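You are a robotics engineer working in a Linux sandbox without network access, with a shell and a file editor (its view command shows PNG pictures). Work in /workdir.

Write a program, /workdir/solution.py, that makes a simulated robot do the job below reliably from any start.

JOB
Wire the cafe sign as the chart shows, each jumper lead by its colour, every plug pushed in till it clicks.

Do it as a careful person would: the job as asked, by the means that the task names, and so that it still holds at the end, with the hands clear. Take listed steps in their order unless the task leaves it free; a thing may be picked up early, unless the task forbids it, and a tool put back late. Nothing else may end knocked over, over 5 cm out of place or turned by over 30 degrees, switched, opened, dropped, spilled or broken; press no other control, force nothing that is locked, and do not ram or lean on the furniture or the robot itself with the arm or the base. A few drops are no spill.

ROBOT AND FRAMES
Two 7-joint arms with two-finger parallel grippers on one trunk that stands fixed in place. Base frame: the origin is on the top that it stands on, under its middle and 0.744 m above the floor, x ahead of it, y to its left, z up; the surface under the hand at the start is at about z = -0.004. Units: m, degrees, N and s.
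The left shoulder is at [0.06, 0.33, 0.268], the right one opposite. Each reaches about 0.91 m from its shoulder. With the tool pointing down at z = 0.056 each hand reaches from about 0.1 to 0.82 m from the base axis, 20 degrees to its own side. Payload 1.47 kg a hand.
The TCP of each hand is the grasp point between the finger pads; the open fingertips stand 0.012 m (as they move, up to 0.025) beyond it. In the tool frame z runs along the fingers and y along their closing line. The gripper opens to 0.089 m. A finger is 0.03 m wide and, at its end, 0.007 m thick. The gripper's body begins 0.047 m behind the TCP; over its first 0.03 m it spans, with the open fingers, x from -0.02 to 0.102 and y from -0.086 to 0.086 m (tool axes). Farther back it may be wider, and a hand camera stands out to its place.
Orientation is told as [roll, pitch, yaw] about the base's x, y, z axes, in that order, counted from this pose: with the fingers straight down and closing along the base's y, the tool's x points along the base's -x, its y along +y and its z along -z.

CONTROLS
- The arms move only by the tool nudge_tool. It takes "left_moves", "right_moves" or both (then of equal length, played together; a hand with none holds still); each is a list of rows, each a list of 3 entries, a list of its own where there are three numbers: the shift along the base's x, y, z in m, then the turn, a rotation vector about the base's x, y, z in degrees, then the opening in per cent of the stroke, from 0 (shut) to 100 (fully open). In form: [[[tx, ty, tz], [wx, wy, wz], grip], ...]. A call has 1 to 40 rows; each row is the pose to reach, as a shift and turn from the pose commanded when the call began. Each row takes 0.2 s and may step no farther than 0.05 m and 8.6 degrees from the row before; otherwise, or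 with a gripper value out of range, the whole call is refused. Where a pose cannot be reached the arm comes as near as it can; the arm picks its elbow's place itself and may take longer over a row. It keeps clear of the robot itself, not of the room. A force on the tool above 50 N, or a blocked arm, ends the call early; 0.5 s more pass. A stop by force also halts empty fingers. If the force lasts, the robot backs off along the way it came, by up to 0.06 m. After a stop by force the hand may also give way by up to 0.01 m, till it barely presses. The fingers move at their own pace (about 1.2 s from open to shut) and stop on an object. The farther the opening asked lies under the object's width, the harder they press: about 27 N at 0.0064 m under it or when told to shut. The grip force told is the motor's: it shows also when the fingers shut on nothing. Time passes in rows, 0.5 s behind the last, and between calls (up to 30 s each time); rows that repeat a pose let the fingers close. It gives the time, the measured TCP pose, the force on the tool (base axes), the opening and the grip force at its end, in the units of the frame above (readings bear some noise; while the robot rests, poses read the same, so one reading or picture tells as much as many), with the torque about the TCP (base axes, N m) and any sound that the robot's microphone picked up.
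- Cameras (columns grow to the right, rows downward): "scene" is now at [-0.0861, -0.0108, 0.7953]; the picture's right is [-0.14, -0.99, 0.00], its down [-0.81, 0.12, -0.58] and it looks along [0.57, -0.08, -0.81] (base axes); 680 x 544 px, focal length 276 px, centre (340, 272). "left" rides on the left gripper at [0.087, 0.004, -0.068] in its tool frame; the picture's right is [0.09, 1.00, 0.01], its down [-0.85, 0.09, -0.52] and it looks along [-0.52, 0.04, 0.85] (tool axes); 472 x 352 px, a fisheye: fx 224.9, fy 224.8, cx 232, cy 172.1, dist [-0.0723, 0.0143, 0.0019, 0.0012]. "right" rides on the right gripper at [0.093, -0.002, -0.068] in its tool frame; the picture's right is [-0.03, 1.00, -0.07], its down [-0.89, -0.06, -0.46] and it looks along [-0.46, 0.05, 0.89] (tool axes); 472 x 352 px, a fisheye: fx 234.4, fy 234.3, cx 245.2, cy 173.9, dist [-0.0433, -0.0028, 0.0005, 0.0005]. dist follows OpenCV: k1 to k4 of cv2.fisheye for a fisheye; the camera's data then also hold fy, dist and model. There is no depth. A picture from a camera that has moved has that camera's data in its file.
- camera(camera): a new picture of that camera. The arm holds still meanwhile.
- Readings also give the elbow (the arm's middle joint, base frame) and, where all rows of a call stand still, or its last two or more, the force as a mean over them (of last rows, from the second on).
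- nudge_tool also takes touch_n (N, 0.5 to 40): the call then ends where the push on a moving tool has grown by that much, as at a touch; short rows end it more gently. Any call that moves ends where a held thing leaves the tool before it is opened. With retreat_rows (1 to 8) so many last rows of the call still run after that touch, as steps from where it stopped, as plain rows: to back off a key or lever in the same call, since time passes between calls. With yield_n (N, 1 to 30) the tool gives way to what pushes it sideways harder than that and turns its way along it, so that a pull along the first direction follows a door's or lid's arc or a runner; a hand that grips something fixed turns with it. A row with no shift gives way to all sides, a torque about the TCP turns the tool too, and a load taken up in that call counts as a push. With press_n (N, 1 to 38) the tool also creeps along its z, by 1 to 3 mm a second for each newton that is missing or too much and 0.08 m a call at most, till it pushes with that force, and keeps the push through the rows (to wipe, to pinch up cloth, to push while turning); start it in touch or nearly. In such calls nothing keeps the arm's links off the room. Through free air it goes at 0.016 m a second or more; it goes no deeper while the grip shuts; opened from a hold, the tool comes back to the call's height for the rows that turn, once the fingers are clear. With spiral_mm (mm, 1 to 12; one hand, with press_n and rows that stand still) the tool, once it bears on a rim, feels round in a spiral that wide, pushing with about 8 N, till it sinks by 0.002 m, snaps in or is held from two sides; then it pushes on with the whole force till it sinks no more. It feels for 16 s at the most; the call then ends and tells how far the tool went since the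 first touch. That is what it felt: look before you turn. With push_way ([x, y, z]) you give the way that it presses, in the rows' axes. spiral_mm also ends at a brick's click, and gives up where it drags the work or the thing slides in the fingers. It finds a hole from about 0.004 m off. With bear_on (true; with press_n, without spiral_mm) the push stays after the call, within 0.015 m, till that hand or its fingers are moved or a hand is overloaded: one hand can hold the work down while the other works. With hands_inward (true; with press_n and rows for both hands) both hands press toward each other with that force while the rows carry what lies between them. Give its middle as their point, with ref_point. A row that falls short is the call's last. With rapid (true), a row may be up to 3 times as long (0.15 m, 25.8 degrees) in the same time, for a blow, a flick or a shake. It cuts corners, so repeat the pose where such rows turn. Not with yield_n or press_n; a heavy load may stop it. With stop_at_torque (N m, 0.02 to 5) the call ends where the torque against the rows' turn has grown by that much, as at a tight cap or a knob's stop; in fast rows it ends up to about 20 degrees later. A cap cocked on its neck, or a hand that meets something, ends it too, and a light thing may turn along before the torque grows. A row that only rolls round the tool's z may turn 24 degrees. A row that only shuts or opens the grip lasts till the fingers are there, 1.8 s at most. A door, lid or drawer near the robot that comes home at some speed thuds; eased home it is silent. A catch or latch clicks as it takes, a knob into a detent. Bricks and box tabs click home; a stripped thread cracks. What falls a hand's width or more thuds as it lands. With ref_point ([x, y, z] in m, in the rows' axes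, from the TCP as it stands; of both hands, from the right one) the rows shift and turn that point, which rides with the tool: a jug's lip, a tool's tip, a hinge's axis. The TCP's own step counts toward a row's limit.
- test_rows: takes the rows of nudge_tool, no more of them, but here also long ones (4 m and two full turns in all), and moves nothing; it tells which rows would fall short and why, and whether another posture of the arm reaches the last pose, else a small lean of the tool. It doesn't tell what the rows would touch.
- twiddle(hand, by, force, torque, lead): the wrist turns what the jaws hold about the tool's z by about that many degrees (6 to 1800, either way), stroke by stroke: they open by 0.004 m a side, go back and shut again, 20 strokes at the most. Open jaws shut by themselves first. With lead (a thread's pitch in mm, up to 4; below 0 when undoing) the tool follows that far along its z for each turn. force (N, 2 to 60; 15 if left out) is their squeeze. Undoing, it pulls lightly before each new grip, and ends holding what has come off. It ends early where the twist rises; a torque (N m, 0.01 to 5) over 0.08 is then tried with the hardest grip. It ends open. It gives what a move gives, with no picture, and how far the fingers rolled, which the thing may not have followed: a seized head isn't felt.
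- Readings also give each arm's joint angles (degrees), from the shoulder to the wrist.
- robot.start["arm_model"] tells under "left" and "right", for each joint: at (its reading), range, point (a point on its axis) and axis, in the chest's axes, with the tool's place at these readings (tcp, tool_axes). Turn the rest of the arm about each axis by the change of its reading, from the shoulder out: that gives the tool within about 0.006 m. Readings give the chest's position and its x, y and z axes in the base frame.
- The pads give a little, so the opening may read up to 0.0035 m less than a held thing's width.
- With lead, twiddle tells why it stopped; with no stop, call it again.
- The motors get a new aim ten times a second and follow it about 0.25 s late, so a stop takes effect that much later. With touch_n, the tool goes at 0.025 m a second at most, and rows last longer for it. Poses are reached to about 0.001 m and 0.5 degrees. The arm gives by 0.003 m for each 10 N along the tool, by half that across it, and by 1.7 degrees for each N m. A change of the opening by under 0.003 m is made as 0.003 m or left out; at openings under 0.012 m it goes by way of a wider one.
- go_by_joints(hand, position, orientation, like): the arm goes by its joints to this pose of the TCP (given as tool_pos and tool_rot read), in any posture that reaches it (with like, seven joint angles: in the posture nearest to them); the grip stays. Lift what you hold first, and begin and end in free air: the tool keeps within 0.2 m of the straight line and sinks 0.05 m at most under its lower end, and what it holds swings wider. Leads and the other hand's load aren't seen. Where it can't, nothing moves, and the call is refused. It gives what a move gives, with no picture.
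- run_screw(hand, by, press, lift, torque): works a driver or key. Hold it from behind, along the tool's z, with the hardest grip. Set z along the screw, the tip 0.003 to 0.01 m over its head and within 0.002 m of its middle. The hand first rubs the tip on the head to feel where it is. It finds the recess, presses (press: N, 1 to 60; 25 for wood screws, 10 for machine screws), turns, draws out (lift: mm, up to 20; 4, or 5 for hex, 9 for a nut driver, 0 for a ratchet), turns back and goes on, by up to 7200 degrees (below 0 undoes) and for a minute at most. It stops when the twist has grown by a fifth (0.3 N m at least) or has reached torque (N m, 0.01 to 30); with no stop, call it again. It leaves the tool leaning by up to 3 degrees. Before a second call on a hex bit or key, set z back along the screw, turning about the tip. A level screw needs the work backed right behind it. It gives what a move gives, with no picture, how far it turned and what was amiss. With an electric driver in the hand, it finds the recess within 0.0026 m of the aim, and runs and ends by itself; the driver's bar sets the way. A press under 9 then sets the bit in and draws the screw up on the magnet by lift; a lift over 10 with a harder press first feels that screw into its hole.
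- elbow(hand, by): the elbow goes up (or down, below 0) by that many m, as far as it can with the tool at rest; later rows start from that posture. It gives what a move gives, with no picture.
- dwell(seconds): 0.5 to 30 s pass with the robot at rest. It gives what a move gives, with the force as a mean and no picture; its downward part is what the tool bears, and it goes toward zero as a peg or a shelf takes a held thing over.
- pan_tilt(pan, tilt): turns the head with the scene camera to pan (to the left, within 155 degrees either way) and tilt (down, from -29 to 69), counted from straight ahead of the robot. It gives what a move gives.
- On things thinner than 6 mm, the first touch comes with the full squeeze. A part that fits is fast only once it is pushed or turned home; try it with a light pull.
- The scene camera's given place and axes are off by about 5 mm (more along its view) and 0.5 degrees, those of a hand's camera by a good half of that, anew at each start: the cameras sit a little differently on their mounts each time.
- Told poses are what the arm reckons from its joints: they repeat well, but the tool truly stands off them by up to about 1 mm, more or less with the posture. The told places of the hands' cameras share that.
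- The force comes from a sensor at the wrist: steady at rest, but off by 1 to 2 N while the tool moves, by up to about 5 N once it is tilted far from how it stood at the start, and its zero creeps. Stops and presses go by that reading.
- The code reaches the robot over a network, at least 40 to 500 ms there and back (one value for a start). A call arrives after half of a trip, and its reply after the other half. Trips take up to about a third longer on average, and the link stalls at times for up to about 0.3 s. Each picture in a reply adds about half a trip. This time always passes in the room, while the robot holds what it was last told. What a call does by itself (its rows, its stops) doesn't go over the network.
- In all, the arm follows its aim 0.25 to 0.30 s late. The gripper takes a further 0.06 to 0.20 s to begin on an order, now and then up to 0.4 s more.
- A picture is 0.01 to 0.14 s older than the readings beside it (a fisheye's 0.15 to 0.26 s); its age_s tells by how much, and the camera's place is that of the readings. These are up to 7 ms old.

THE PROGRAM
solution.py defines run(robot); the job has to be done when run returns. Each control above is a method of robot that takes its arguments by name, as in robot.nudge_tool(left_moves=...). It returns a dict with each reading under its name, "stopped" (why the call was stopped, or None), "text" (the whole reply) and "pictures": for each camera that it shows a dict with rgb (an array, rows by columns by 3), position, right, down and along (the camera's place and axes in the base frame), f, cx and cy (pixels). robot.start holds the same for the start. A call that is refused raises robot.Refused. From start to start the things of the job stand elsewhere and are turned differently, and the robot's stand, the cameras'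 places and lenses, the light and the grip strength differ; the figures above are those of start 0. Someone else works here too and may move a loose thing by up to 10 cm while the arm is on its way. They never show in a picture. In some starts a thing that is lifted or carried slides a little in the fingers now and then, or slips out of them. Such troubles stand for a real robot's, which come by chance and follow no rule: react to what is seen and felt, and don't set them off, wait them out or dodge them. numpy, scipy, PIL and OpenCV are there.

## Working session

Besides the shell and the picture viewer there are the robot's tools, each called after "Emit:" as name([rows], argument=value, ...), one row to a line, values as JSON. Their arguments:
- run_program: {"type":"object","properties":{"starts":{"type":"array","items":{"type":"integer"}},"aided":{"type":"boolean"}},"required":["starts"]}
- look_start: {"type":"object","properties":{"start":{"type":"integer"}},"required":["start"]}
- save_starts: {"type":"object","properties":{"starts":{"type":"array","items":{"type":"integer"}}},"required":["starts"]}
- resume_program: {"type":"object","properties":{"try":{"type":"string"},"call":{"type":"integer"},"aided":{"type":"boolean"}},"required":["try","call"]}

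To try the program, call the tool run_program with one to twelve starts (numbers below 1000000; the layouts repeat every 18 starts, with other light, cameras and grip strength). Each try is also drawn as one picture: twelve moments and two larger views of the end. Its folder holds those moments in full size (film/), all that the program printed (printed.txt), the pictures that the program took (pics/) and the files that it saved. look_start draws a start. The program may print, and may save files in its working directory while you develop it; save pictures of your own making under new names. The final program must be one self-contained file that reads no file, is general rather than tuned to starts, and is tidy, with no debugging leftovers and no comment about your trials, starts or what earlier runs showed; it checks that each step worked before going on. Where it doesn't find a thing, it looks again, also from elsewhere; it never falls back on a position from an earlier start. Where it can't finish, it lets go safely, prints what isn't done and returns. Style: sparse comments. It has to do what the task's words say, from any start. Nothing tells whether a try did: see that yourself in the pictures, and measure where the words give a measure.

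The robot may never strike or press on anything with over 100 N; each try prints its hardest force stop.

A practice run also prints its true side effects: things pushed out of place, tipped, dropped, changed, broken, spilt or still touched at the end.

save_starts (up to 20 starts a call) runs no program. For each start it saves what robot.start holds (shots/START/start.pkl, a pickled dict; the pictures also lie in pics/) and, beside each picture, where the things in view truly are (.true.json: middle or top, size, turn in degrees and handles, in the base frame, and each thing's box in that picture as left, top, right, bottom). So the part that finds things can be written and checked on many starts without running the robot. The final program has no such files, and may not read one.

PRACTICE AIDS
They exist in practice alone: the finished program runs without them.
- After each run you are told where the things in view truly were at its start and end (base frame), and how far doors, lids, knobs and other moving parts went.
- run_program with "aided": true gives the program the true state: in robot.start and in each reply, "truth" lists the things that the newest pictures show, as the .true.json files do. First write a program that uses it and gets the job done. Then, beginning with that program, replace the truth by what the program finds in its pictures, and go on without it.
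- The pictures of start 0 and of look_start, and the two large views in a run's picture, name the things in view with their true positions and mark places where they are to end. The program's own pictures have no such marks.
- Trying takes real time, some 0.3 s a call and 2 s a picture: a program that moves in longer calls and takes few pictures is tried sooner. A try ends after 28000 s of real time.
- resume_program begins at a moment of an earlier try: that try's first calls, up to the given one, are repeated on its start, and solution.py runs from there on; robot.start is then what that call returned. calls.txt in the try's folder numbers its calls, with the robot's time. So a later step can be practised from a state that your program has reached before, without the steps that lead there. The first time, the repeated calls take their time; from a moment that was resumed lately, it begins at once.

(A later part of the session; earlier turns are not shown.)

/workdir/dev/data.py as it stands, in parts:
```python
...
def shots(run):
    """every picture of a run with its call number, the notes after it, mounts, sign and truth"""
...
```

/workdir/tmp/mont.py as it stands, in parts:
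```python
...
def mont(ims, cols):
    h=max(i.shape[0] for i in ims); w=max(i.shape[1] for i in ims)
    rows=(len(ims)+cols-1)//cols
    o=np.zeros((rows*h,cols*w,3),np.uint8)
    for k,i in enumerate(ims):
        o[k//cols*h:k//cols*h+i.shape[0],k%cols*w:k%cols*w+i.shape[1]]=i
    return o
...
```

```bash
cd /workdir && cat src/e_arm.py src/f_rig.py
```

```text
# ---------------------------------------------------------------- the arms

def spin(axis, angles):
    k = np.cross(np.eye(3), axis)
    return np.eye(3) + np.sin(angles)[:, None, None] * k + (1 - np.cos(angles))[:, None, None] * (k @ k)


def twists(axes):
    """For a chain of square axes, the angle at each between its two neighbours."""
    before, at, after = axes[..., :-2, :], axes[..., 1:-1, :], axes[..., 2:, :]
    return np.arctan2(dot(np.cross(before, after), at), dot(before, after))


def gaps(a, radii_a, b, radii_b):
    """The least gap between two sets of balls."""
    square = dot(a, a)[..., :, None] + dot(b, b)[..., None, :] - 2 * a @ np.swapaxes(b, -1, -2)
    return (np.sqrt(np.maximum(square, 0)) - radii_a[:, None] - radii_b).min((-1, -2))


class Arm:
    """One arm's joints and bulk."""

    def __init__(self, hand, start):
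        model = start["arm_model"][hand]
        chest, frame = np.array(start["chest position"]), np.array(start["chest axes"])
        self.mirror = -SIDE[hand]
        self.zero = np.radians(model["at"])
        self.low, self.high = np.radians(model["range"]).T
        self.low[0] = 0  # beyond this the shoulder's housing swings in toward the chart
        self.points = chest + np.array(model["point"]) @ frame
        self.axes = unit(np.array(model["axis"]) @ frame)
        self.tcp = chest + np.array(model["tcp"]) @ frame
        self.tool = (np.array(model["tool_axes"]) @ frame).T
        view = View(start["pictures"][hand])
        place, axes = told_pose(start, hand)
        self.eye, self.sight = (view.eye - place) @ axes, axes.T @ view.axes
        self._shape_links()
        self._shape_hand()

    def _shape_links(self):
        a = self.axes * self.mirror
        shoulder, elbow, wrist, flange = self.points[[1, 3, 5, 6]]
        capsules = [
            (0, shoulder - 0.2 * UP, shoulder, 0.06, 4),
            (1, shoulder + 0.08 * a[1], shoulder + 0.08 * a[1] + 0.13 * a[2], 0.05, 3),
            (1, shoulder + 0.025 * a[1] + 0.115 * a[2], shoulder - 0.01 * a[1] + 0.11 * a[2], 0.056, 2),
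            (2, shoulder + 0.17 * a[2], elbow, 0.053, 3),
            (3, elbow - 0.065 * a[3], wrist - 0.28 * a[4] - 0.07 * a[3], 0.052, 3),
            (3, wrist - 0.27 * a[4], wrist - 0.16 * a[4], 0.053, 3),
            (4, wrist - 0.12 * a[4] - 0.03 * a[5], wrist - 0.07 * a[5], 0.043, 3),
            (5, wrist - 0.02 * a[5], (wrist + flange) / 2 - 0.04 * a[6], 0.045, 2),
            (5, flange - 0.11 * a[6], flange - 0.02 * a[6], 0.042, 3)]
        self.link = np.concatenate([[link] * n for link, _, _, _, n in capsules])
        self.balls = np.concatenate([np.linspace(p, q, n) for _, p, q, _, n in capsules])
        self.radii = np.concatenate([[r] * n for _, _, _, r, n in capsules])

    def _shape_hand(self):
        camera = self.eye - 0.012 * self.sight[:, 2]
        balls = [(*camera, 0.019), (*(camera + (0.03, 0, -0.125)) / 2, 0.012), (0, 0, -0.145, 0.04),
                 (-0.046, 0, -0.093, 0.018), (-0.046, 0, -0.11, 0.018), (0, 0, -0.005, 0.016)]
        for s in (-1, 1):
            balls += [(0, s * 0.02, -0.08, 0.033), (0, s * 0.015, -0.11, 0.038),
                      (0, s * 0.03, -0.025, 0.018), (0, s * 0.047, -0.05, 0.018)]
        self.hand_balls, self.hand_radii = np.array(balls)[:, :3], np.array(balls)[:, 3]
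        self.link = np.concatenate([self.link, [6] * len(balls)])
        self.balls = np.vstack([self.balls, self.tcp + self.hand_balls @ self.tool.T])
        self.radii = np.concatenate([self.radii, self.hand_radii])

    def frames(self, q):
        """Each link's turn and shift from the model's posture, for rows of joint angles."""
        q = np.atleast_2d(q)
        turns, shifts = [np.broadcast_to(np.eye(3), (len(q), 3, 3))], [np.zeros((len(q), 3))]
        for point, axis, angles in zip(self.points, self.axes, (q - self.zero).T):
            turns.append(turns[-1] @ spin(axis, angles))
            shifts.append(shifts[-1] + (turns[-2] - turns[-1]) @ point)
        return np.stack(turns[1:], 1), np.stack(shifts[1:], 1)

    def pose(self, q):
        turns, shifts = self.frames(q)
        return turns[:, 6] @ self.tcp + shifts[:, 6], turns[:, 6] @ self.tool

    def bulk(self, q):
        turns, shifts = self.frames(q)
        return np.einsum("nmij,mj->nmi", turns[:, self.link], self.balls) + shifts[:, self.link]

    def jacobian(self, q):
        turns, shifts = self.frames(q)
        point = turns[:, 6:] @ self.tcp + shifts[:, 6:]
        axes = np.einsum("nkij,kj->nki", turns, self.axes)
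        points = np.einsum("nkij,kj->nki", turns, self.points) + shifts
        return np.swapaxes(np.concatenate([np.cross(axes, point - points), axes], -1), 1, 2)

    def follow(self, q, poses):
        """The joint angles that the least motion from each row of q gives along these poses."""
        trail = []
        for place, axes in poses:
            for _ in range(2):
                here, frame = self.pose(q)
                miss = np.hstack([place - here, turn_vector(axes @ np.swapaxes(frame, 1, 2))])
                j = self.jacobian(q)
                across = np.swapaxes(j, 1, 2)
                q = q + (across @ np.linalg.solve(j @ across + 1e-5 * np.eye(6), miss[..., None]))[..., 0]
            trail.append(q)
        return np.array(trail)

    def agility(self, q):
        """How far rows of joint angles are from a posture in which the tool loses a way to move."""
        j = self.jacobian(q) * np.repeat([1, 0.3], 3)[:, None]
        return np.sqrt(np.abs(np.linalg.eigvalsh(j @ np.swapaxes(j, 1, 2))[:, 0]))

    def viewpoint(self, target, distance, axes):
        """The tool's pose from which its camera sees the target clear of the fingers."""
        return target - axes @ (self.eye + distance * unit([-0.26, 0, 0.97])), axes

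    def _axes_at(self, place, axes, swivel, roll):
        """The joints' axes for a swivel of the elbow and a roll of the wrist about the tool."""
        a = self.axes * self.mirror
        shoulder, elbow, wrist = self.points[[1, 3, 5]]
        upper, fore, z = elbow - shoulder, wrist - elbow, axes[:, 2]
        a6 = np.cos(roll)[..., None] * axes[:, 0] + np.sin(roll)[..., None] * axes[:, 1]
        back = wrist - self.tcp
        span = place + (back @ a[6]) * z + (back @ np.cross(a[5], a[6])) * np.cross(a6, z) - shoulder
        reach, way = norm(span), unit(span)
        level = unit(np.cross(way, UP))
        a4 = np.cos(swivel)[..., None] * level + np.sin(swivel)[..., None] * np.cross(way, level)

        def limb(this, other, axis, sign):
            cosine = (this @ this + reach ** 2 - other @ other) / (2 * norm(this) * reach)
            angle = np.arccos(np.where(abs(cosine) < 1, cosine, np.nan)) + np.arccos(unit(this) @ axis)
            return np.cos(angle)[..., None] * way + sign * np.sin(angle)[..., None] * np.cross(a4, way)

        return limb(upper, fore, a[2], 1), -self.mirror * a4, limb(fore, upper, a[4], -1), a6

    def postures(self, place, axes):
        """Joint angles, spread over all postures with the elbow up or out, that give this pose."""
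        step = np.radians(10)
        swivel, roll = np.meshgrid(np.arange(-12, 13) * step, np.arange(37) * step, indexing="ij")
        skew = dot(*self._axes_at(place, axes, swivel, roll)[2:])
        roots = []
        for i, j in ((1, 0), (0, 1)):
            here, there = skew[:25 - i, :37 - j], skew[i:, j:]
            hit = np.nonzero(here * there < 0)
            part = step * here[hit] / (here[hit] - there[hit])
            roots.append([swivel[hit] + i * part, roll[hit] + j * part])
        a3, a4, a5, a6 = self._axes_at(place, axes, *np.hstack(roots))
        ahead = heading(0)
        model = twists(np.vstack([ahead, self.axes * self.mirror, self.tool[:, 0]]))
        found = []
        for flip in (1, -1):
            chain = np.broadcast_arrays(ahead, UP, flip * unit(np.cross(UP, a3)), a3, a4, a5, a6, axes[:, 2], axes[:, 0])
            found.append(wrap(self.zero + self.mirror * (twists(np.stack(chain, 1)) - model)))
        q = np.vstack(found)
        return q[np.all((q > self.low + 0.06) & (q < self.high - 0.06), 1)]


def told_pose(reply, hand):
    angles = Rotation.from_euler("xyz", reply[hand + "_tool_rot"], degrees=True)
    return np.array(reply[hand + "_tool_pos"], float), angles.as_matrix() @ TOOL_DOWN



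PARKED = np.radians([45, -28, -65, 112, -24, 84, -10])


def in_step(ways, stride=0.03, swing=0.12, parts=None):
    """Each hand's way through its poses in short steps, without the first; the hands keep in step."""
    steps = {hand: [] for hand in ways}
    for legs in zip(*(zip(way, way[1:]) for way in ways.values())):
        moves = [(p, q - p, a, turn_vector(b @ a.T)) for (p, a), (q, b) in legs]
        n = parts or int(np.ceil(max(max(norm(shift) / stride, norm(twist) / swing, 1) for _, shift, _, twist in moves)))
        for hand, (place, shift, axes, twist) in zip(ways, moves):
            steps[hand] += [(place + shift * k / n, turn(twist * k / n) @ axes) for k in range(1, n + 1)]
    return steps


def between(poses, *limits, **options):
    return in_step({None: poses}, *limits, **options)[None]


def shortfall(value, enough):
    return np.maximum(1 - value / enough, 0) ** 2


class Rig:
    """The robot, and its ways around what stands near it."""

    def __init__(self, robot):
        self.robot, self.state = robot, dict(robot.start)
        self.arms = {hand: Arm(hand, robot.start) for hand in HANDS}
        self.opening = {hand: self.state[hand + "_opening"] for hand in HANDS}
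        self.mount = {camera: np.zeros(6) for camera in (*HANDS, "scene")}
        self.table, self.tall, self.low, self.arches = 0.0, [], [], []

    def furnish(self, sign, chart, wired=()):
        """Notes what the arms have to keep clear of: the work, the head's mast, the wall behind and the table's ends."""
        self.table = sign.origin[2] - SIGN_HEIGHT * sign.scale
        room = [((-0.09, 0, 0.45), (0.07, 0.07, 0.45)), ((-1.16, 0, 0), (1, 2, 2)),
                ((0, 1.84, 0), (2, 1, 2)), ((0, -1.84, 0), (2, 1, 2))]
        self.tall = chart.boxes() + [(np.array(centre), np.eye(3), np.array(half)) for centre, half in room]
        self.low = sign.boxes() + [((self.table - 0.5) * UP, np.eye(3), np.array([2, 2, 0.5]))]
        self.arches = []
        for ends in wired:
            a, b = map(sign.socket, ends)
            self.arches.append(((a + b) / 2, turn(bearing(b - a) * UP), np.array([norm(b - a) / 2 + 0.006, 0.006, 0.11])))

    def call(self, control, **arguments):
        reply = getattr(self.robot, control)(**arguments)
        self.state.update(reply)
        return reply

    def pose(self, hand):
        return told_pose(self.state, hand)

    def joints(self, hand):
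        return np.radians(self.state[hand + "_joint angles"])

    def force(self, hand):
        return np.array(self.state[hand + "_contact_force"], float)

    def look(self, camera):
        return View(self.call("camera", camera=camera)["pictures"][camera]).remount(self.mount[camera])

    def room(self, hand, q):
        """The room to spare between an arm and what stands still, for rows of joint angles."""
        arm = self.arms[hand]
        balls, radii, link = arm.bulk(q), arm.radii, arm.link
        room = [(box_distance(balls, box) - radii - margin)[:, link > 0].min(1)
                for boxes, margin in ((self.tall, 0.03), (self.low + self.arches, np.where(link < 6, 0.03, 0.003)))
                for box in boxes]
        for near, far, margin in ((link <= 1, link >= 4, 0.015), (link == 2, link >= 5, 0.015), (link == 3, link == 6, 0)):
            room.append(gaps(balls[:, near], radii[near], balls[:, far], radii[far]) - margin)
        return np.min(room, 0)

    def apart(self, hand, q, other_q):
        arm, other = self.arms[hand], self.arms[OTHER[hand]]
        return gaps(arm.bulk(q), arm.radii, other.bulk(other_q), other.radii)

    def strain(self, hand, q):
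        """How awkward rows of joint angles are to work in, with the other arm parked."""
        arm = self.arms[hand]
        room, agility = np.minimum(self.room(hand, q), self.apart(hand, q, PARKED) - 0.04), arm.agility(q)
        spare = np.minimum(q - arm.low, arm.high - q).min(1)
        cost = 3 * shortfall(room, 0.015) + 6 * shortfall(agility, 0.12) + 2 * shortfall(spare, 0.4)
        return np.where((room > 0) & (agility > 0.035) & (spare > 0.1), cost, np.inf)

    def entry(self, hand, poses):
        """The cost of working along these poses, and the posture at the first to do it from."""
        arm = self.arms[hand]
        q = arm.postures(*poses[-1])
        cost = self.strain(hand, q) if len(q) else np.zeros(0)
        q, cost = q[np.isfinite(cost)], cost[np.isfinite(cost)]
        if not len(q):
            return np.inf, None
        if len(poses) > 1:
            some = slice(None, None, 1 + len(q) // 24)
            trail = arm.follow(q[some], between(poses[::-1], 0.04, 0.16))
            strains = self.strain(hand, trail.reshape(-1, 7)).reshape(len(trail), -1)
            q, cost = trail[-1], cost[some] + strains.max(0) / 2
        cost = cost + 0.08 * norm(q - self.joints(hand))
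        return cost.min(), q[cost.argmin()]

    def _open_way(self, hand, corners, height, lean):
        q = np.vstack([np.linspace(a, b, int(np.abs(b - a).max() / 0.06) + 2) for a, b in zip(corners, corners[1:])])
        place, axes = self.arms[hand].pose(q)
        if place[:, 2].min() < min(height, place[[0, -1], 2].min() - 0.01):
            return False
        if axes[:, 2, 2].max() > max(-np.cos(lean), axes[[0, -1], 2, 2].max() + 0.05):
            return False
        room = np.minimum(self.room(hand, q), self.apart(hand, q, self.joints(OTHER[hand])) - 0.04)
        return room.min() > min(0.01, room[[0, -1]].min() - 0.003)

    def route(self, hand, goal, height, lean):
        """Postures on a free way to the goal, with the tool above a height and leaning little."""
        arm, here = self.arms[hand], self.joints(hand)
        if self._open_way(hand, [here, goal], height, lean):
            return [here, goal]
        middle = arm.pose([here, goal])[0].mean(0) * (1, 1, 0)
        places = [middle + (height + 0.05) * UP, middle + (height + 0.14) * UP, np.array([0.42, SIDE[hand] * 0.3, 0.38])]
        vias = np.vstack([arm.postures(place, tool_axes(azimuth, 0))[::3]
                          for place in places for azimuth in np.radians(range(0, 360, 45))])
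        for via in vias[np.argsort(norm(vias - here) + norm(vias - goal))]:
            if self._open_way(hand, [here, via, goal], height, lean):
                return [here, via, goal]
        raise Trouble(f"the {hand} arm finds no free way")

    def travel(self, hand, goal, height=0.2, lean=1.5):
        corners = self.route(hand, goal, self.table + height, lean)
        for a, b in zip(corners, corners[1:]):
            for q in np.linspace(a, b, int(np.ceil(np.abs(b - a).max() / 0.7 - 0.15)) + 1)[1:]:
                (place,), (axes,) = self.arms[hand].pose(q)
                angles = Rotation.from_matrix(axes @ TOOL_DOWN).as_euler("xyz", degrees=True)
                try:
                    reply = self.call("go_by_joints", hand=hand, position=place.tolist(),
                                      orientation=angles.tolist(), like=np.degrees(q).tolist())
                except self.robot.Refused as refusal:
                    raise Trouble(f"the {hand} arm can't go on: {refusal}") from None
                if reply["stopped"]:
                    raise Trouble(f"the {hand} arm was stopped: {reply['stopped']}")

    def nudge(self, steps, **options):
        """Moves the hands through poses that lie a row apart."""
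        for hand, poses in steps.items():
            place, axes = self.pose(hand)
            grip = float(np.clip(100 * self.opening[hand] / STROKE, 0, 100))
            options[hand + "_moves"] = [[(p - place).tolist(), np.degrees(turn_vector(a @ axes.T)).tolist(), grip]
                                        for p, a in poses]
        return self.call("nudge_tool", **options)

    def shift(self, hand, by, stride=0.03, rest=0, **options):
        place, axes = self.pose(hand)
        steps = between([(place, axes), (place + by, axes)], stride)
        return self.nudge({hand: steps + steps[-1:] * rest}, **options)

    def glide(self, ways, stride=0.03):
        """Moves the hands through free air along straight lines."""
        steps = in_step({hand: [self.pose(hand), *way] for hand, way in ways.items()}, stride)
        for first in range(0, max(map(len, steps.values())), 40):
            part = {hand: poses[first:first + 40] for hand, poses in steps.items()}
            reply = self.nudge(part)
            if reply["stopped"] or any(norm(self.pose(hand)[0] - part[hand][-1][0]) > 0.012 for hand in part):
                raise Trouble(reply["stopped"] or "a hand fell short")

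    def grip(self, hand, opening):
        self.opening[hand] = opening
        self.nudge({hand: [self.pose(hand)] * 3})
        return self.state[hand + "_opening"]

    def take_turn(self, hand, posture):
        """Gets the other arm out of the way and this one to the posture."""
        self.travel(OTHER[hand], PARKED)
        self.travel(hand, posture)

    def look_at(self, hand, target, distance, attitudes):
        """A picture of the target, taken in the easiest of these attitudes of the tool."""
        ways = [self.entry(hand, [self.arms[hand].viewpoint(target, distance, tool_axes(*np.radians(attitude)))])
                for attitude in attitudes]
        cost, posture = min(ways, key=lambda way: way[0])
        if not np.isfinite(cost):
            raise Trouble(f"the {hand} camera can't get there")
        self.take_turn(hand, posture)
        self.call("dwell", seconds=0.5)
        return self.look(hand)
```

```bash
cd /workdir && cat src/g_hold.py src/h_job.py
```

```text
# ---------------------------------------------------------------- holding and plugging

class Hold:
    """A plug's seat between the fingertips; slant is the tool's tilt when the plug is level."""

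    def __init__(self, slant, centre):
        self.slant, self.upright, self.centre = slant, slant - np.pi / 2, np.array(centre, float)
        self.axis = np.array([np.cos(slant), 0, np.sin(slant)])

    @classmethod
    def of(cls, plug, pose):
        place, axes = pose
        return cls(np.arctan2(plug.axis @ axes[:, 2], plug.axis @ axes[:, 0]), (plug.centre - place) @ axes * (1, 0, 1))

    def pose(self, centre, azimuth, tilt=None):
        axes = tool_axes(azimuth, self.upright if tilt is None else tilt)
        return centre - axes @ self.centre, axes

    def around(self, plug, azimuth, off=0.0):
        """The tool's pose that gives this hold of the plug, shifted by off."""
        axes = turn(unit(np.cross(-UP, plug.axis)) * np.arccos(-plug.axis[2])) @ tool_axes(azimuth, self.upright)
        return plug.centre + off - axes @ self.centre, axes

    def plug(self, pose):
        return Plug(pose[0] + pose[1] @ self.centre, pose[1] @ self.axis)

    def tip(self, pose):
        return pose[0] + pose[1] @ (self.centre + PIN_TIP * self.axis)


ACROSS = Hold(0, (0, 0, 0.0225))
ALONG = Hold(np.radians(52), (0.0074, 0, 0.0229))


class Funnel:
    """Where a socket's funnel-shaped mouth probably is, given the places at which the pin stuck."""

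    def __init__(self, hole, lean):
        steps = np.arange(-30, 31) * 0.0003
        self.places = lattice(hole, heading(lean), heading(lean + np.pi / 2), steps, steps)
        self.levels = hole[2] + steps
        spread = 1 + (steps[:, None] / 0.0016) ** 2 + (steps / 0.001) ** 2
        self.odds = spread[..., None] ** -2.2 * (1 + (steps / 0.0012) ** 2) ** -1.5

    def stuck_at(self, tip):
        off = norm((self.places - tip)[..., :2])[..., None]
        due = self.levels - 0.8 * np.maximum(0.003 - off, 0)
        self.odds *= (np.exp(-0.5 * ((tip[2] - due) / 0.0003) ** 2) + 0.002) * np.where(off < 0.0008, 0.1, 1)

    def aim(self):
        chance = ndimage.gaussian_filter(self.odds.sum(-1), 2)
        x, y, _ = self.places[np.unravel_index(chance.argmax(), chance.shape)]
        return np.array([x, y, self.levels[self.odds.sum((0, 1)).argmax()]])


def push_down(rig, hand, gap):
    """Pushes down, giving way sideways, till a click or till nothing sinks; then takes the load off.

    Gives whether it clicked and the tool's pose at the deepest."""
    rest, start = rig.force(hand), rig.pose(hand)[0]
    asked, drift = -(gap + 0.003) * UP, np.zeros(3)
    reply = rig.shift(hand, asked, 0.001, rest=2)
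    level, load = np.inf, 0
    for _ in range(45):
        force, height = rig.force(hand) - rest, rig.pose(hand)[0][2]
        if height < level - 0.00025:
            level, load = height, max(force[2], 2)
        if reply.get("heard") or force[2] > min(1.2 * load + 6, 42) or height < start[2] - gap - 0.016:
            break
        aside = force * (1, 1, 0)
        drift += 0.00004 * aside
        step = 0.00025 * aside + (norm(aside) < 3) * (drift - 0.0018 * UP)
        reply, asked = rig.shift(hand, step, rest=2), asked + step
    deepest = rig.pose(hand)
    say('push', reply.get("heard"), 'load', load, 'force', force)
    rig.shift(hand, deepest[0] - start - asked, 0.004, rest=2)
    return bool(reply.get("heard")), deepest


# ---------------------------------------------------------------- the job

OPEN, WIDE_OPEN = 0.027, 0.04
HOME_HEIGHT, HOVER_HEIGHT, HANG_HEIGHT = 0.012, 0.06, 0.15
LEANS = np.radians(range(-180, 180, 15))


class Course:
    """One hand's poses with a lead.

    The giver picks the lead up by one plug, and the other hand catches the plug that hangs below.
    They swap heights, the giver lets go and catches its own plug likewise, and both plug in."""

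    def __init__(self, place, sign, name, mate, lean, giver):
        self.place, self.name, self.hole, self.lean, self.giver = place, name, sign.socket(name), lean, giver
        away = unit(self.hole - sign.socket(mate))
        if giver:
            self.ready = self.pose(ACROSS, 0.06, 0.205, -0.75)
            self.swap = [self.pose(ACROSS, 0.06, 0.11, -0.75, 0.05 * away), self.pose(ACROSS, 0.03, 0.015, -0.8)]
        else:
            self.ready = self.pose(ALONG, 0.1, 0.06)
            self.swap = [self.pose(ALONG, 0.03, 0.09, -0.4, 0.04 * away), self.pose(ALONG, 0.06, 0.197, 0)]
        self.stand_off = self.pose(ALONG, 0.07, 0.045)
        self.lookouts = [self.pose(ALONG, 0.04, 0.04, shift=aside * heading(lean + np.pi / 2)) for aside in (0.1, -0.1)]
        self.abreast = self.pose(ALONG, 0.02, 0.02, shift=0.055 * away)
        self.posture = None

    def pose(self, hold, out, up, tilt=None, shift=0.0):
        return hold.pose(self.place + out * heading(self.lean) + up * UP + shift, self.lean, tilt)

    def inward(self, hold):
        out = 0.02 * heading(self.lean)
        return [hold.pose(self.hole + out + height * UP, self.lean) for height in (HANG_HEIGHT + 0.01, HOVER_HEIGHT)]

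    def outward(self, hold):
        back = self.hole - 0.08 * tool_axes(self.lean, hold.upright)[:, 2]
        return [hold.pose(back + height * UP, self.lean) for height in (HOME_HEIGHT, 0.1)]

    def way(self):
        """All the poses, in step with those of the other hand's course."""
        catch = [self.stand_off, self.lookouts[0], self.stand_off, self.lookouts[1], self.stand_off, self.pose(ALONG, 0, 0)]
        if self.giver:
            passing = [self.ready] * len(catch) + self.swap + catch
        else:
            passing = catch + self.swap + self.swap[-1:] * len(catch)
        home = ALONG.pose(self.hole + HOME_HEIGHT * UP, self.lean)
        return [self.ready, *passing, self.abreast, *self.inward(ALONG), home, *self.outward(ALONG)]


class Job:
    def __init__(self, robot):
        self.rig = Rig(robot)
        self.sign = self.chart = None
        self.signs, self.holds, self.wiring, self.plugged = {}, {}, [], []

    def refurnish(self):
        wired = [ends for _, *ends in self.wiring if all(name in self.plugged for name in ends)]
        self.rig.furnish(self.sign, self.chart, wired)

    def survey(self):
        rig = self.rig
        scene = View(rig.state["pictures"]["scene"])
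        self.sign, _ = find_sign(scene)
        self.chart, _ = find_chart(scene)
        self.refurnish()
        for hand in HANDS:
            rig.grip(hand, OPEN)
            side, yaw = SIDE[hand], np.degrees(self.sign.yaw)
            sightings = []
            for v, distance, azimuth, tilt in ((-0.07, 0.27, 180, 0), (0.12, 0.27, 180, 0), (0, 0.3, -90, 40),
                                               (0, 0.2, 0, 20), (0.02, 0.27, 90, -20)):
                view = rig.look_at(hand, self.sign.place((0.02, side * v, 0)), distance,
                                   [(yaw + side * azimuth + d, tilt) for d in (-20, 0, 20)])
                holes = spot_holes(view, self.sign)
                if holes:
                    sightings.append((view, holes))
            self.sign, rig.mount[hand], sag = fit_sign(self.sign, sightings)
            say('sign', hand, self.sign.origin, self.sign.yaw, self.sign.scale, rig.mount[hand], sag, [len(h) for _, h in sightings])
            self.signs[hand] = self.sign
            self.refurnish()
        view = rig.look_at("right", self.chart.place(0, 0.18), 0.28,
                           [(np.degrees(self.chart.yaw) + d, tilt) for d in (-10, 0, 10) for tilt in (-30, -38)])
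        self.wiring = read_chart(view, self.chart)
        say(self.wiring)

    # ------------------------------------------------------------ planning

    def lean_costs(self, hand, hold, name, mate):
        """How awkward each lean at a socket is for the arm, and how near it brings the hand to the leads."""
        arm, hole, costs = self.rig.arms[hand], self.sign.socket(name), []
        for lean in LEANS:
            place, axes = hold.pose(hole + HOME_HEIGHT * UP, lean)
            gap = [(box_distance(place + arm.hand_balls @ axes.T, arch) - arm.hand_radii).min() for arch in self.rig.arches]
            costs.append(self.rig.entry(hand, [(place, axes)])[0] + 4 * shortfall(min(gap, default=1), 0.06)
                         + 8 * shortfall(abs(wrap(lean - bearing(self.sign.socket(mate) - hole))), 2.4))
        return np.array(costs)

    def plan(self, giver, ends):
        """The easiest pair of courses for a lead."""
        rig, options, tried = self.rig, [], {}

        def trial(*key):
            if key not in tried:
                hand, place, (name, mate), lean = key
                course = Course(np.array(place), self.sign, name, mate, lean, hand == giver)
                cost, course.posture = rig.entry(hand, course.way())
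                trail = None if cost == np.inf else rig.arms[hand].follow(course.posture[None], between(course.way(), parts=4))
                tried[key] = cost, course, trail
            return tried[key]

        for names in ((ends, ends[::-1]), (ends[::-1], ends)):
            costs = [zip(self.lean_costs(hand, ALONG, *own), LEANS) for hand, own in zip(HANDS, names)]
            options += [(a + b, names, (left, right)) for (a, left), (b, right) in itertools.product(*costs)]
        middle = (self.sign.socket(ends[0]) + self.sign.socket(ends[1])) / 2
        best = (np.inf, None)
        for cost, names, leans in sorted(options):
            if cost >= best[0] - 1:
                break
            for x in (0.44, 0.49):
                place = (x, 0.4 * middle[1], middle[2] + HANG_HEIGHT)
                strains, courses, trails = zip(*map(trial, HANDS, (place, place), names, leans))
                gap = rig.apart("left", trails[0][:, 0], trails[1][:, 0]).min() if sum(strains) < np.inf else 0
                total = cost + sum(strains) / 2 + 3 * shortfall(gap, 0.05)
                if gap > 0.015 and total < best[0]:
                    best = (total, dict(zip(HANDS, courses)))
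                    note = (names[0], np.degrees(leans), total, np.array(strains), gap, x)
        if best[1] is None:
            raise Trouble("no way to the sockets")
        say('plan', *note, len(tried))
        return best[1]

    # ------------------------------------------------------------ handling

    def pick_up(self, colour):
        rig = self.rig
        plugs = self.search(colour)
        top = np.mean([plug.centre for plug in plugs], 0) * (1, 1, 0) + (rig.table + 0.34) * UP
        options = []
        for plug, hand in itertools.product(plugs, HANDS):
            azimuth = bearing(plug.axis)
            way = [ACROSS.around(plug, azimuth, above * UP) for above in (0.16, 0, 0.08)] + [ACROSS.pose(top, azimuth, -0.2)]
            cost, posture = rig.entry(hand, way)
            options.append((cost + plug.crowding, hand, plug, way, posture))
        cost, hand, plug, way, posture = min(options, key=lambda option: option[0])
        say('pick', colour, hand, plug.centre, np.degrees(bearing(plug.axis)), [round(float(o[0]), 2) for o in options])
        if not np.isfinite(cost):
            raise Trouble("no way to the plug")
        rig.take_turn(hand, posture)
        rig.glide({hand: [ACROSS.around(plug, bearing(plug.axis), 0.05 * UP)]})
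        plug = self.look_again(hand, colour, plug)
        rig.glide({hand: [ACROSS.around(plug, bearing(plug.axis), 0.014 * UP)]})
        for _ in range(2):
            if not rig.nudge({hand: between([rig.pose(hand), ACROSS.around(plug, bearing(plug.axis))], 0.002)}, touch_n=5)["stopped"]:
                break
        self.shut(hand, plug)
        rig.glide({hand: way[2:]})
        return hand

    def shut(self, hand, plug):
        if not 0.0105 < self.rig.grip(hand, 0) < 0.02:
            raise Trouble("the fingers missed the plug")
        self.holds[hand] = Hold.of(plug, self.rig.pose(hand))

    def catch(self, hand, colour, course):
        rig, views, azimuth = self.rig, [], course.lean
        rig.opening[hand] = WIDE_OPEN
        for lookout, seconds in zip(course.lookouts, (4, 0.5)):
            rig.glide({hand: [course.stand_off, lookout]})
            rig.call("dwell", seconds=seconds)
            views.append(rig.look(hand))
        plug = self.find_hanging(views, colour, course.place)
        rig.glide({hand: [course.stand_off] + [ALONG.around(plug, azimuth, 0.03 * heading(azimuth) + 0.025 * UP)] * 3})
        plug = self.find_hanging(views + [rig.look(hand)], colour, plug.centre)
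        for _ in range(2):
            rig.glide({hand: [ALONG.around(plug, azimuth)] * 2}, 0.01)
        self.shut(hand, plug)
        self.look_held(hand, colour)

    def aim(self, hand, target, axes):
        hold = self.holds[hand]
        for _ in range(4):
            self.rig.nudge({hand: [(target - hold.tip((0, axes)), axes)] * 3})
            if norm((hold.tip(self.rig.pose(hand)) - target)[:2]) < 0.0005:
                break

    def plug_in(self, hand, colour, course):
        rig, hold, name, lean = self.rig, self.holds[hand], course.name, course.lean
        hole = self.signs[hand].socket(name)
        rig.glide({hand: [hold.pose(hole + 0.04 * UP, lean)]}, 0.015)
        self.look_held(hand, colour)
        rig.look(OTHER[hand])
        funnel, swerve = Funnel(hole, lean), np.zeros(3)
        for _ in range(10):
            self.aim(hand, funnel.aim() - swerve + 0.0025 * UP, tool_axes(lean, hold.upright))
            above = hold.tip(rig.pose(hand))
            clicked, deepest = push_down(rig, hand, 0.0025)
            tip = hold.tip(deepest)
            say('peck', name, clicked, (1000 * (funnel.aim() - hole)).round(1), (1000 * (above - hole)).round(1), (1000 * (tip - hole)).round(1))
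            if clicked or tip[2] < funnel.aim()[2] - 0.0045:
                break
            funnel.stuck_at(tip)
            swerve = (swerve + (tip - above) * (1, 1, 0)) / 2
            rig.shift(hand, 0.005 * UP)
        if not clicked:
            raise Trouble("no click")
        rig.grip(hand, OPEN)
        rig.glide({hand: course.outward(hold)})
        self.plugged.append(name)
        self.refurnish()

    def wire(self, colour, ends):
        rig = self.rig
        giver = self.pick_up(colour)
        taker, courses = OTHER[giver], self.plan(giver, tuple(ends))
        rig.travel(giver, courses[giver].posture, 0.4, 1.0)
        rig.travel(taker, courses[taker].posture)
        self.catch(taker, colour, courses[taker])
        rig.glide({hand: course.swap for hand, course in courses.items()}, 0.02)
        rig.grip(giver, WIDE_OPEN)
        self.catch(giver, colour, courses[giver])
        rig.glide({hand: [course.abreast, *course.inward(self.holds[hand])] for hand, course in courses.items()}, 0.02)
        for hand in HANDS[::-1]:
            self.plug_in(hand, colour, courses[hand])

    def work(self):
        self.survey()
        for colour, *ends in self.wiring:
            self.wire(colour, ends)
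        for hand in HANDS:
            self.rig.travel(hand, PARKED)


def run(robot):
    Job(robot).work()
```

```bash
cd /workdir && for f in dev/aid.py dev/hooks.py dev/truth.py dev/ld.py dev/data.py dev/fake.py dev/t_plan.py dev/t_hang.py dev/brief.sh dev/tr.sh dev/moves.py tmp/mont.py; do echo "#### $f"; cat $f; done; ls runs; ls runs/017_*
```

```text
#### dev/aid.py

def _loose(job, colour):
    return [p for p in true_plugs(SPY.truth[colour]) if all(norm(p.centre - job.sign.socket(n) - 0.011 * UP) > 0.006 for n in job.plugged)]
def _search(job, colour):
    SPY.colour = colour
    ps = _loose(job, colour); m = np.mean([p.centre for p in ps], 0)
    hand = 'left' if job.sign.local(m)[1] > 0 else 'right'
    job.rig.look_at(hand, np.array([0.44, SIDE[hand] * 0.36, 0]), 0.33, [(a, 15) for a in (-90, 90)])
    say('overview', colour)
    return _loose(job, colour)
def _again(job, hand, colour, plug):
    job.rig.look(hand); say('hover', colour)
    p = min(_loose(job, colour), key=lambda p: norm(p.centre - plug.centre))
    if norm(p.centre - plug.centre) > 0.002: say('MOVED', p.centre - plug.centre)
    return p
def _hang(job, views, colour, place):
    t = min([t for t in SPY.truth[colour] if 'plug' in t['name']], key=lambda t: norm(t['centre'] - place))
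    say('hang', colour, len(views), place, (1000 * (t['centre'] - place)).round(), t['tilt'], t['yaw'])
    return Plug(t['centre'], -UP)
def _held(job, hand, colour):
    job.rig.look(hand); place, axes = job.rig.pose(hand); hold = job.holds[hand]
    t = min([t for t in SPY.truth[colour] if 'plug' in t['name']], key=lambda t: norm(t['centre'] - place))
    say('held', colour, (1000 * ((t['centre'] - place) @ axes - hold.centre)).round(1), t['tilt'], job.rig.state[hand + '_opening'], hold.centre, hold.slant)
Job.search, Job.look_again, Job.look_held, Job.find_hanging = _search, _again, _held, _hang
#### dev/hooks.py


import pickle as _pickle, time as _time, traceback as _tb
class _Spy:
    colour = None
    def __init__(s, robot):
        s._r = robot; s.start = robot.start; s.Refused = robot.Refused; s.n = 0; s.log = []; s.truth = {}
        s.out = open('trace.txt', 'w')
        s._note('start', {}, robot.start)
    def _note(s, name, kw, r):
        s.log.append((s.n, name, kw, {k: v for k, v in r.items() if k not in ('pictures', 'text')}))
        if r.get('truth'):
            for c in COLOURS:
                t = [x for x in r['truth'] if x['name'].startswith(c)]
                if len(t) == 3: s.truth[c] = t
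        known = ('left_', 'right_', 'chest', 'head', 'pictures', 'text', 'truth', 'arm_model')
        odd = {k: v for k, v in r.items() if not k.startswith(known) and k not in ('t', 'taken') and 'allow a turn' not in k and v is not None}
        h = kw.get('hand') or kw.get('camera') or ('left' if 'left_moves' in kw else 'right' if 'right_moves' in kw else None)
        line = f"{s.n} t={r.get('t')} {name} {h} " + str({k: v for k, v in kw.items() if k in ('touch_n', 'press_n', 'spiral_mm')} or '')
        if h in HANDS and h+'_tool_pos' in r:
            line += f" {r[h+'_tool_pos']} {r[h+'_tool_rot']} F{r[h+'_contact_force']} op {r[h+'_opening']} g{r[h+'_grasp_force']}"
            if name == 'go_by_joints': line += f" q{np.round(r[h+'_joint angles']).astype(int).tolist()} dq {np.abs(np.array(r[h+'_joint angles'])-kw['like']).max():.1f}"
        if s.colour in s.truth and name != 'camera': line += ' | ' + ' '.join(f"{x['centre']}y{x['yaw']:.0f}t{x['tilt']}" for x in s.truth[s.colour] if 'plug' in x['name'])
        s.out.write(line + (f' {odd}' if odd else '') + '\n'); s.out.flush()
    def say(s, *a):
        s.out.write('# ' + ' '.join(str(np.round(x, 4).tolist()) if isinstance(x, (np.ndarray, float, np.floating)) else str(x) for x in a) + '\n'); s.out.flush()
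    def __getattr__(s, name):
        def f(**kw):
            try: r = getattr(s._r, name)(**kw)
            except s._r.Refused as e:
                s.n += 1; s.log.append((s.n, name, kw, str(e))); s.say(s.n, 'REFUSED', name, e); raise
            s.n += 1; s._note(name, kw, r); return r
        return f
SPY = None
def say(*a): SPY.say(*a)
_run = run
def run(robot):
    global SPY
    SPY = _Spy(robot); t = _time.process_time()
    try: _run(SPY)
    except Exception: say(_tb.format_exc()); print(_tb.format_exc()[-70:])
    finally:
        say('cpu', _time.process_time() - t); _pickle.dump(SPY.log, open('log.pkl', 'wb'))
#### dev/truth.py

def true_plugs(things):
    lead = [t for t in things if 'lead' in t['name']][0]; out = []
    for t in things:
        if 'plug' in t['name']:
            c = np.array(t['centre']); a = heading(np.radians(t['yaw'] - 90)); tl = np.radians(t['tilt'])
            opts = [s * a * np.sin(tl) + z * UP * np.cos(tl) for s in (1, -1) for z in (-1, 1)]
            d = [norm(np.array(lead['corners']) - (c - 0.02 * o)).min() for o in opts]
            o = opts[int(np.argmin(d))] if min(d) < 0.012 else max(opts[::2], key=lambda o: o @ (c - lead['centre']))
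            out.append(Plug(c, o))
    return out
#### dev/ld.py
import sys,glob,pickle,time,json; sys.path[:0]=['/workdir/dev','/workdir/tmp']
exec(''.join(open(f).read() for f in sorted(glob.glob('/workdir/src/*.py'))))
from fake import Fake
from mont import mont
np.set_printoptions(precision=4,suppress=True,linewidth=200)
def pic(f):
    f=f.rsplit('.',1)[0] if f.endswith(('.png','.json')) else f
    p=json.load(open(f+'.json')); p['rgb']=cv2.imread(f+'.png')[...,::-1]; return p
def say(*a): print('#',*a)
#### dev/data.py
exec(open('/workdir/dev/ld.py').read()); exec(open('/workdir/dev/truth.py').read())
import re,os
def shots(run):
    """every picture of a run with its call number, the notes after it, mounts, sign and truth"""
    log=pickle.load(open(run+'/log.pkl','rb')); files=[f for f in sorted(glob.glob(run+'/pics/*.png'),key=lambda f:int(os.path.basename(f).split('_')[0])) if '/000_' not in f]
    lines=open(run+'/trace.txt').read().split('\n'); mount={}; signs={}; notes={}; n=0
    for l in lines:
        m=re.match(r'# sign (\w+) (\[.*?\]) (\S+) (\S+) (\[.*?\])',l)
        if m: mount[m[1]]=np.array(eval(m[5])); signs[m[1]]=Sign(eval(m[2]),float(m[3]),float(m[4]))
        if l.startswith('#'): notes.setdefault(n,[]).append(l[2:])
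        elif l[:1].isdigit(): n=int(l.split()[0])
    out=[]; st={}; files=iter(files)
    for n,name,kw,rep in log:
        if isinstance(rep,str): continue
        st={**st,**rep}
        if name=='camera':
            f=next(files); h=kw['camera']
            out.append(dict(n=n,file=f,hand=h,notes=notes.get(n,[]),mount=mount.get(h,np.zeros(6)),sign=signs.get(h),state=st,truth=rep.get('truth') or []))
    return out
def view(s): return View(pic(s['file'])).remount(s['mount'])
def tplugs(s,c):
    t=[x for x in s['truth'] if x['name'].startswith(c)]
    return true_plugs(t) if any('lead' in x['name'] for x in t) else []
#### dev/fake.py
import pickle, numpy as np
class Fake:
    """kinematic stand-in for planning tests"""
    class Refused(Exception): pass
    def __init__(s, G, n):
        s.G = G; s.start = pickle.load(open(f'/workdir/shots/{n}/start.pkl', 'rb')); s.st = dict(s.start)
        s.arms = {h: G['Arm'](h, s.start) for h in ('left', 'right')}; s.calls = 0
    def setq(s, h, q):
        (p,), (R,) = s.arms[h].pose(q)
        s.st[h+'_tool_pos'] = p.tolist(); s.st[h+'_tool_rot'] = s.G['Rotation'].from_matrix(R @ s.G['TOOL_DOWN']).as_euler('xyz', degrees=True).tolist(); s.st[h+'_joint angles'] = np.degrees(q).tolist()
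    def go_by_joints(s, hand, position, orientation, like):
        s.calls += 1; s.setq(hand, np.radians(like)); return dict(s.st)
    def nudge_tool(s, **kw):
        s.calls += 1
        for h in ('left', 'right'):
            if h+'_moves' in kw:
                p, R = s.G['told_pose'](s.st, h)
                poses = [(p+r[0], s.G['turn'](np.radians(r[1])) @ R) for r in kw[h+'_moves']]
                s.setq(h, s.arms[h].follow(np.radians(s.st[h+'_joint angles'])[None], poses)[-1, 0])
        return dict(s.st)
    def dwell(s, **kw): return dict(s.st)
    def camera(s, **kw): return dict(s.st)
#### dev/t_plan.py
exec(open('/workdir/dev/ld.py').read()); exec(open('/workdir/dev/truth.py').read())
def say(*a): print(' |',a[1][0][0]+a[1][0][-1],a[2].round().astype(int).tolist(),f'{a[3]:.1f} s{a[4][0]:.1f},{a[4][1]:.1f} g{a[5]*1000:.0f} {a[6]*100:.0f}'.replace(', ',','),end='')
W=[('red','SUPPLY','FLASHER IN')]+[(c,'FLASHER '+n,'LETTER '+l) for c,n,l in zip(['yellow','green','blue','white'],'1234','CAFE')]
for n in map(int,sys.argv[1:]):
    f=Fake(globals(),n); job=Job(f); sc=View(f.start['pictures']['scene']); job.sign=find_sign(sc)[0]; job.chart=find_chart(sc)[0]
    job.signs={h:job.sign for h in HANDS}; job.wiring=W; job.refurnish(); t=time.time()
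    print(n,job.sign.origin[:2].round(2),round(np.degrees(job.sign.yaw)),end='')
    for h in HANDS: job.rig.travel(h,PARKED)
    for c,*ends in W:
        h='left' if c in('yellow','blue') else 'right'
        try: job.plan(h,tuple(ends))
        except Trouble as e: print('  NONE',end='')
        job.plugged+=ends; job.refurnish()
    print(f' {time.time()-t:.0f}s')
#### dev/t_hang.py
exec(open('/workdir/dev/data.py').read())
def crop(s,p,k=5,r=32):
    c=s.view.pixel(p.centre); M=np.array([[k,0,k*(r-c[0])],[0,k,k*(r-c[1])]]); im=cv2.warpAffine(s.view.rgb[...,::-1],M,(2*r*k,2*r*k),flags=cv2.INTER_CUBIC).clip(0,255).astype(np.uint8)
    pts,_,w,_,_=s.outline(p.centre[None],plug_frames(p.axis[None],p.flat))
    for q in s.view.pixel(pts[0][w[0]>.2]): cv2.circle(im,tuple((M@[*q,1]).round().astype(int).tolist()),1,(255,0,255),-1)
    return im
if __name__=='__main__':
  ims=[]
  for run in sys.argv[1:]:
    S=shots(run)
    for k,s in enumerate(S):
        m=s['notes'] and re.match(r'hang (\w+) 2 (\[.*?\])',s['notes'][0])
        if m:
            c=m[1]; place=np.array(eval(m[2])); t=min([t for t in S[k+1]['truth'] if t['name']==c+' jumper plug'],key=lambda t:norm(t['centre']-place)); o=[]
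            for n in (1,2):
                sg=[Sighting(view(x),c) for x in S[k-1:k+n]]; t0=time.time(); p=find_hanging(sg,place)
                o.append(f"{(1000*(p.centre-t['centre'])).round(1)} t{np.degrees(np.arccos(-p.axis[2])):.1f} r{(np.degrees(bearing(p.flat))-t['yaw']+45)%90-45:.0f} s{p.score:.2f}")
            print(run[-7:],c,s['hand'][0],t['tilt'],*o,f'{time.time()-t0:.1f}s'); ims+=[crop(x,p,3) for x in sg]
  cv2.imwrite('tmp/a.png',mont(ims,6))
#### dev/brief.sh
#!/bin/bash
grep "^# \(hang.* 3 \|held\|peck\|push\|MOVED\|pick\)" runs/$1/trace.txt | sed 's/# //; s/, /,/g; s/\b0\././g; s/\.0\([],]\)/\1/g' | awk '/^pick/{printf "\n%s:",$2} /^hang/{printf " HANG %s t%s y%s",$5,$6,$7} /^held/{printf " held %s t%s o%s",$3,$4,$5} /^push/{printf " {%s %s",$2,$6} /^peck/{printf " %s}",$NF} END{print ""}'
#### dev/tr.sh
#!/bin/bash
# tr.sh run from to : compact trace
awk -v a=$2 -v b=$3 '$1!="#"{n=$1} n+0>=a && n+0<=b' runs/$1/trace.txt | sed 's/nudge_tool/N/; s/go_by_joints/J/; s/ left / L /; s/ right / R /; s/, /,/g; s/\b0\././g; s/ t=[0-9.None]*//; s/ q\[[^]]*\]//' | cut -c1-${4:-260}
#### dev/moves.py
import pickle,sys,numpy as np
for r in sys.argv[1:]:
    log=pickle.load(open(f'runs/{r}/log.pkl','rb')); last={}
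    for n,name,kw,rep in log:
        if isinstance(rep,str): continue
        for t in rep.get('truth') or []:
            if 'jumper' in t['name']: continue
            c=np.array(t['centre'])
            if t['name'] in last and np.linalg.norm(c-last[t['name']][1])>0.0015: print(r,t['name'],last[t['name']][0],'->',n,last[t['name']][1],c,t.get('yaw'))
            last[t['name']]=(n,c)
#### tmp/mont.py
import sys, cv2, numpy as np
def mont(ims, cols):
    h=max(i.shape[0] for i in ims); w=max(i.shape[1] for i in ims)
    rows=(len(ims)+cols-1)//cols
    o=np.zeros((rows*h,cols*w,3),np.uint8)
    for k,i in enumerate(ims):
        o[k//cols*h:k//cols*h+i.shape[0],k%cols*w:k%cols*w+i.shape[1]]=i
    return o
if __name__=='__main__':
    out,cols,sc=sys.argv[1],int(sys.argv[2]),float(sys.argv[3])
    ims=[]
    for f in sys.argv[4:]:
        i=cv2.imread(f); i=cv2.resize(i,None,fx=sc,fy=sc,interpolation=cv2.INTER_CUBIC if sc>1 else cv2.INTER_AREA)
        cv2.putText(i,f[-26:],(3,12),0,0.4,(0,255,255),1)
        ims.append(i)
    cv2.imwrite(out,mont(ims,cols))
002_start0
003_start0
004_start0
005_start0
006_start0
007_start0
008_start0
008_start14
008_start6
008_start9
009_start0
009_start14
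009_start9
010_start0
010_start9
011_start9
012_start9
013_start0
013_start14
013_start9
014_start1
014_start10
014_start11
014_start12
014_start2
014_start3
014_start4
014_start5
014_start7
014_start8
015_start10
016_start1
017_start0
017_start13
017_start6
runs/017_start0:
calls.txt
film
film.png
log.pkl
pics
printed.txt
solution.py
trace.txt

runs/017_start13:
calls.txt
film
film.png
log.pkl
pics
printed.txt
solution.py
trace.txt

runs/017_start6:
calls.txt
film
film.png
log.pkl
pics
printed.txt
solution.py
trace.txt
```

View /workdir/start0/pics/000_scene.png

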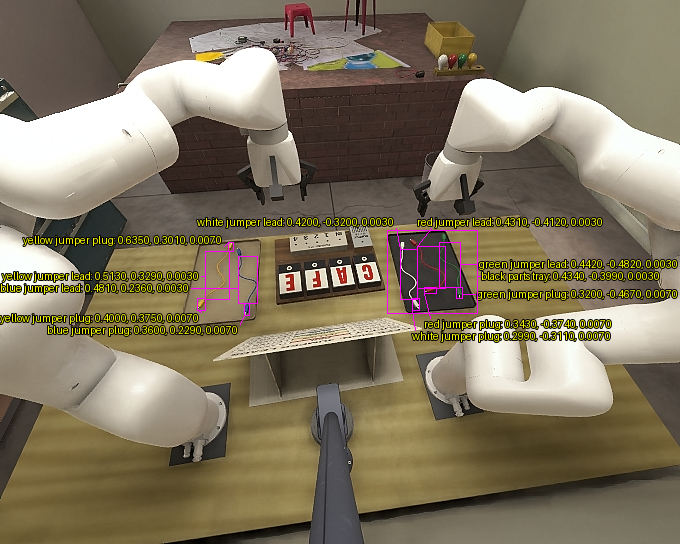

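```bash
cd /workdir && cat > tmp/ls.py <<'E'
exec(open('/workdir/dev/data.py').read())
import collections
fs=[]
for run in sorted(glob.glob('runs/01[347]*')):
    S=shots(run); c=collections.Counter((s['notes'][0].split()[0] if s['notes'] else '-') for s in S)
    print(run,dict(c))
    fs+=[s['file'] for s in S if s['notes'] and s['notes'][0] in('overview red','overview yellow')]
os.system('python3 tmp/mont.py tmp/a.png 3 1 '+' '.join(fs[:9]))
E
python3 tmp/ls.py; cat old/aid.py
```

```text
runs/013_start0 {'-': 10, 'sign': 2, "[('red',": 1, 'found': 2, 'held': 2}
runs/013_start14 {'-': 18, 'sign': 2, "[('red',": 1, 'found': 10, 'held': 20}
runs/013_start9 {'-': 14, 'sign': 2, "[('red',": 1, 'found': 6, 'held': 10}
runs/014_start1 {'-': 18, 'sign': 2, "[('red',": 1, 'found': 10, 'side': 20, 'held': 20}
runs/014_start10 {'-': 12, 'sign': 2, "[('red',": 1, 'found': 5, 'side': 8, 'held': 8}
runs/014_start11 {'-': 12, 'sign': 2, "[('red',": 1, 'found': 4, 'side': 8, 'held': 6}
runs/014_start12 {'-': 14, 'sign': 2, "[('red',": 1, 'found': 6, 'side': 12, 'held': 12}
runs/014_start2 {'-': 15, 'sign': 2, "[('red',": 1, 'found': 8, 'side': 14, 'held': 14}
runs/014_start3 {'-': 13, 'sign': 2, "[('red',": 1, 'found': 6, 'side': 10, 'held': 10}
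runs/014_start4 {'-': 9, 'sign': 2, "[('red',": 1, 'found': 1, 'side': 2}
runs/014_start5 {'-': 10, 'sign': 2, "[('red',": 1, 'found': 2, 'side': 4, 'held': 2}
runs/014_start7 {'-': 12, 'sign': 2, "[('red',": 1, 'found': 5, 'side': 8, 'held': 8}
runs/014_start8 {'-': 10, 'sign': 2, "[('red',": 1, 'found': 3, 'side': 6, 'held': 4}
runs/017_start0 {'-': 11, 'sign': 2, "[('red',": 1, 'overview': 1, 'hover': 1, 'hang': 4, 'held': 3}
runs/017_start13 {'-': 16, 'sign': 2, "[('red',": 1, 'overview': 2, 'hover': 2, 'hang': 8, 'held': 8}
runs/017_start6 {'-': 16, 'sign': 2, "[('red',": 1, 'overview': 2, 'hover': 2, 'hang': 8, 'held': 8}

def _loose(job, colour):
    return [p for p in true_plugs(SPY.truth[colour]) if all(norm(p.centre - job.sign.socket(n) - 0.011 * UP) > 0.006 for n in job.plugged)]
def _search(job, colour):
    SPY.colour = colour
    ps = _loose(job, colour); m = np.mean([p.centre for p in ps], 0)
    hand = 'left' if job.sign.local(m)[1] > 0.2 else 'right' if job.sign.local(m)[1] < -0.2 else max(HANDS, key=lambda h: norm(job.rig.joints(h) - PARKED))
    job.rig.look_at(hand, m, 0.3 if len(ps) == 2 else 0.24, [(a, 15) for a in ((-90, 90) if len(ps) == 2 else (0, 180))])
    ps = _loose(job, colour)
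    say('found', [(p.centre.tolist(), job.sign.local(p.centre).round(3).tolist(), round(np.degrees(bearing(p.axis))), p.axis[2].round(2).item()) for p in ps])
    return ps
def _again(job, hand, colour, plug):
    job.rig.look(hand)
    p = min(_loose(job, colour), key=lambda p: norm(p.centre - plug.centre))
    if norm(p.centre - plug.centre) > 0.002: say('MOVED', p.centre - plug.centre)
    return p
def _held(job, hand, hold, colour):
    job.rig.look(hand); place, axes = job.rig.pose(hand)
    p = min(true_plugs(SPY.truth[colour]), key=lambda p: norm(p.centre - place))
    say('held', (1000 * ((p.centre - place) @ axes - hold.centre)).round(1), np.degrees(np.arccos(min(1, abs(p.axis @ axes @ hold.axis)))).round(1), job.rig.state[hand + '_opening'], job.rig.state[hand + '_grasp_force'])
Job.search, Job.look_again, Job.look_held = _search, _again, _held
```

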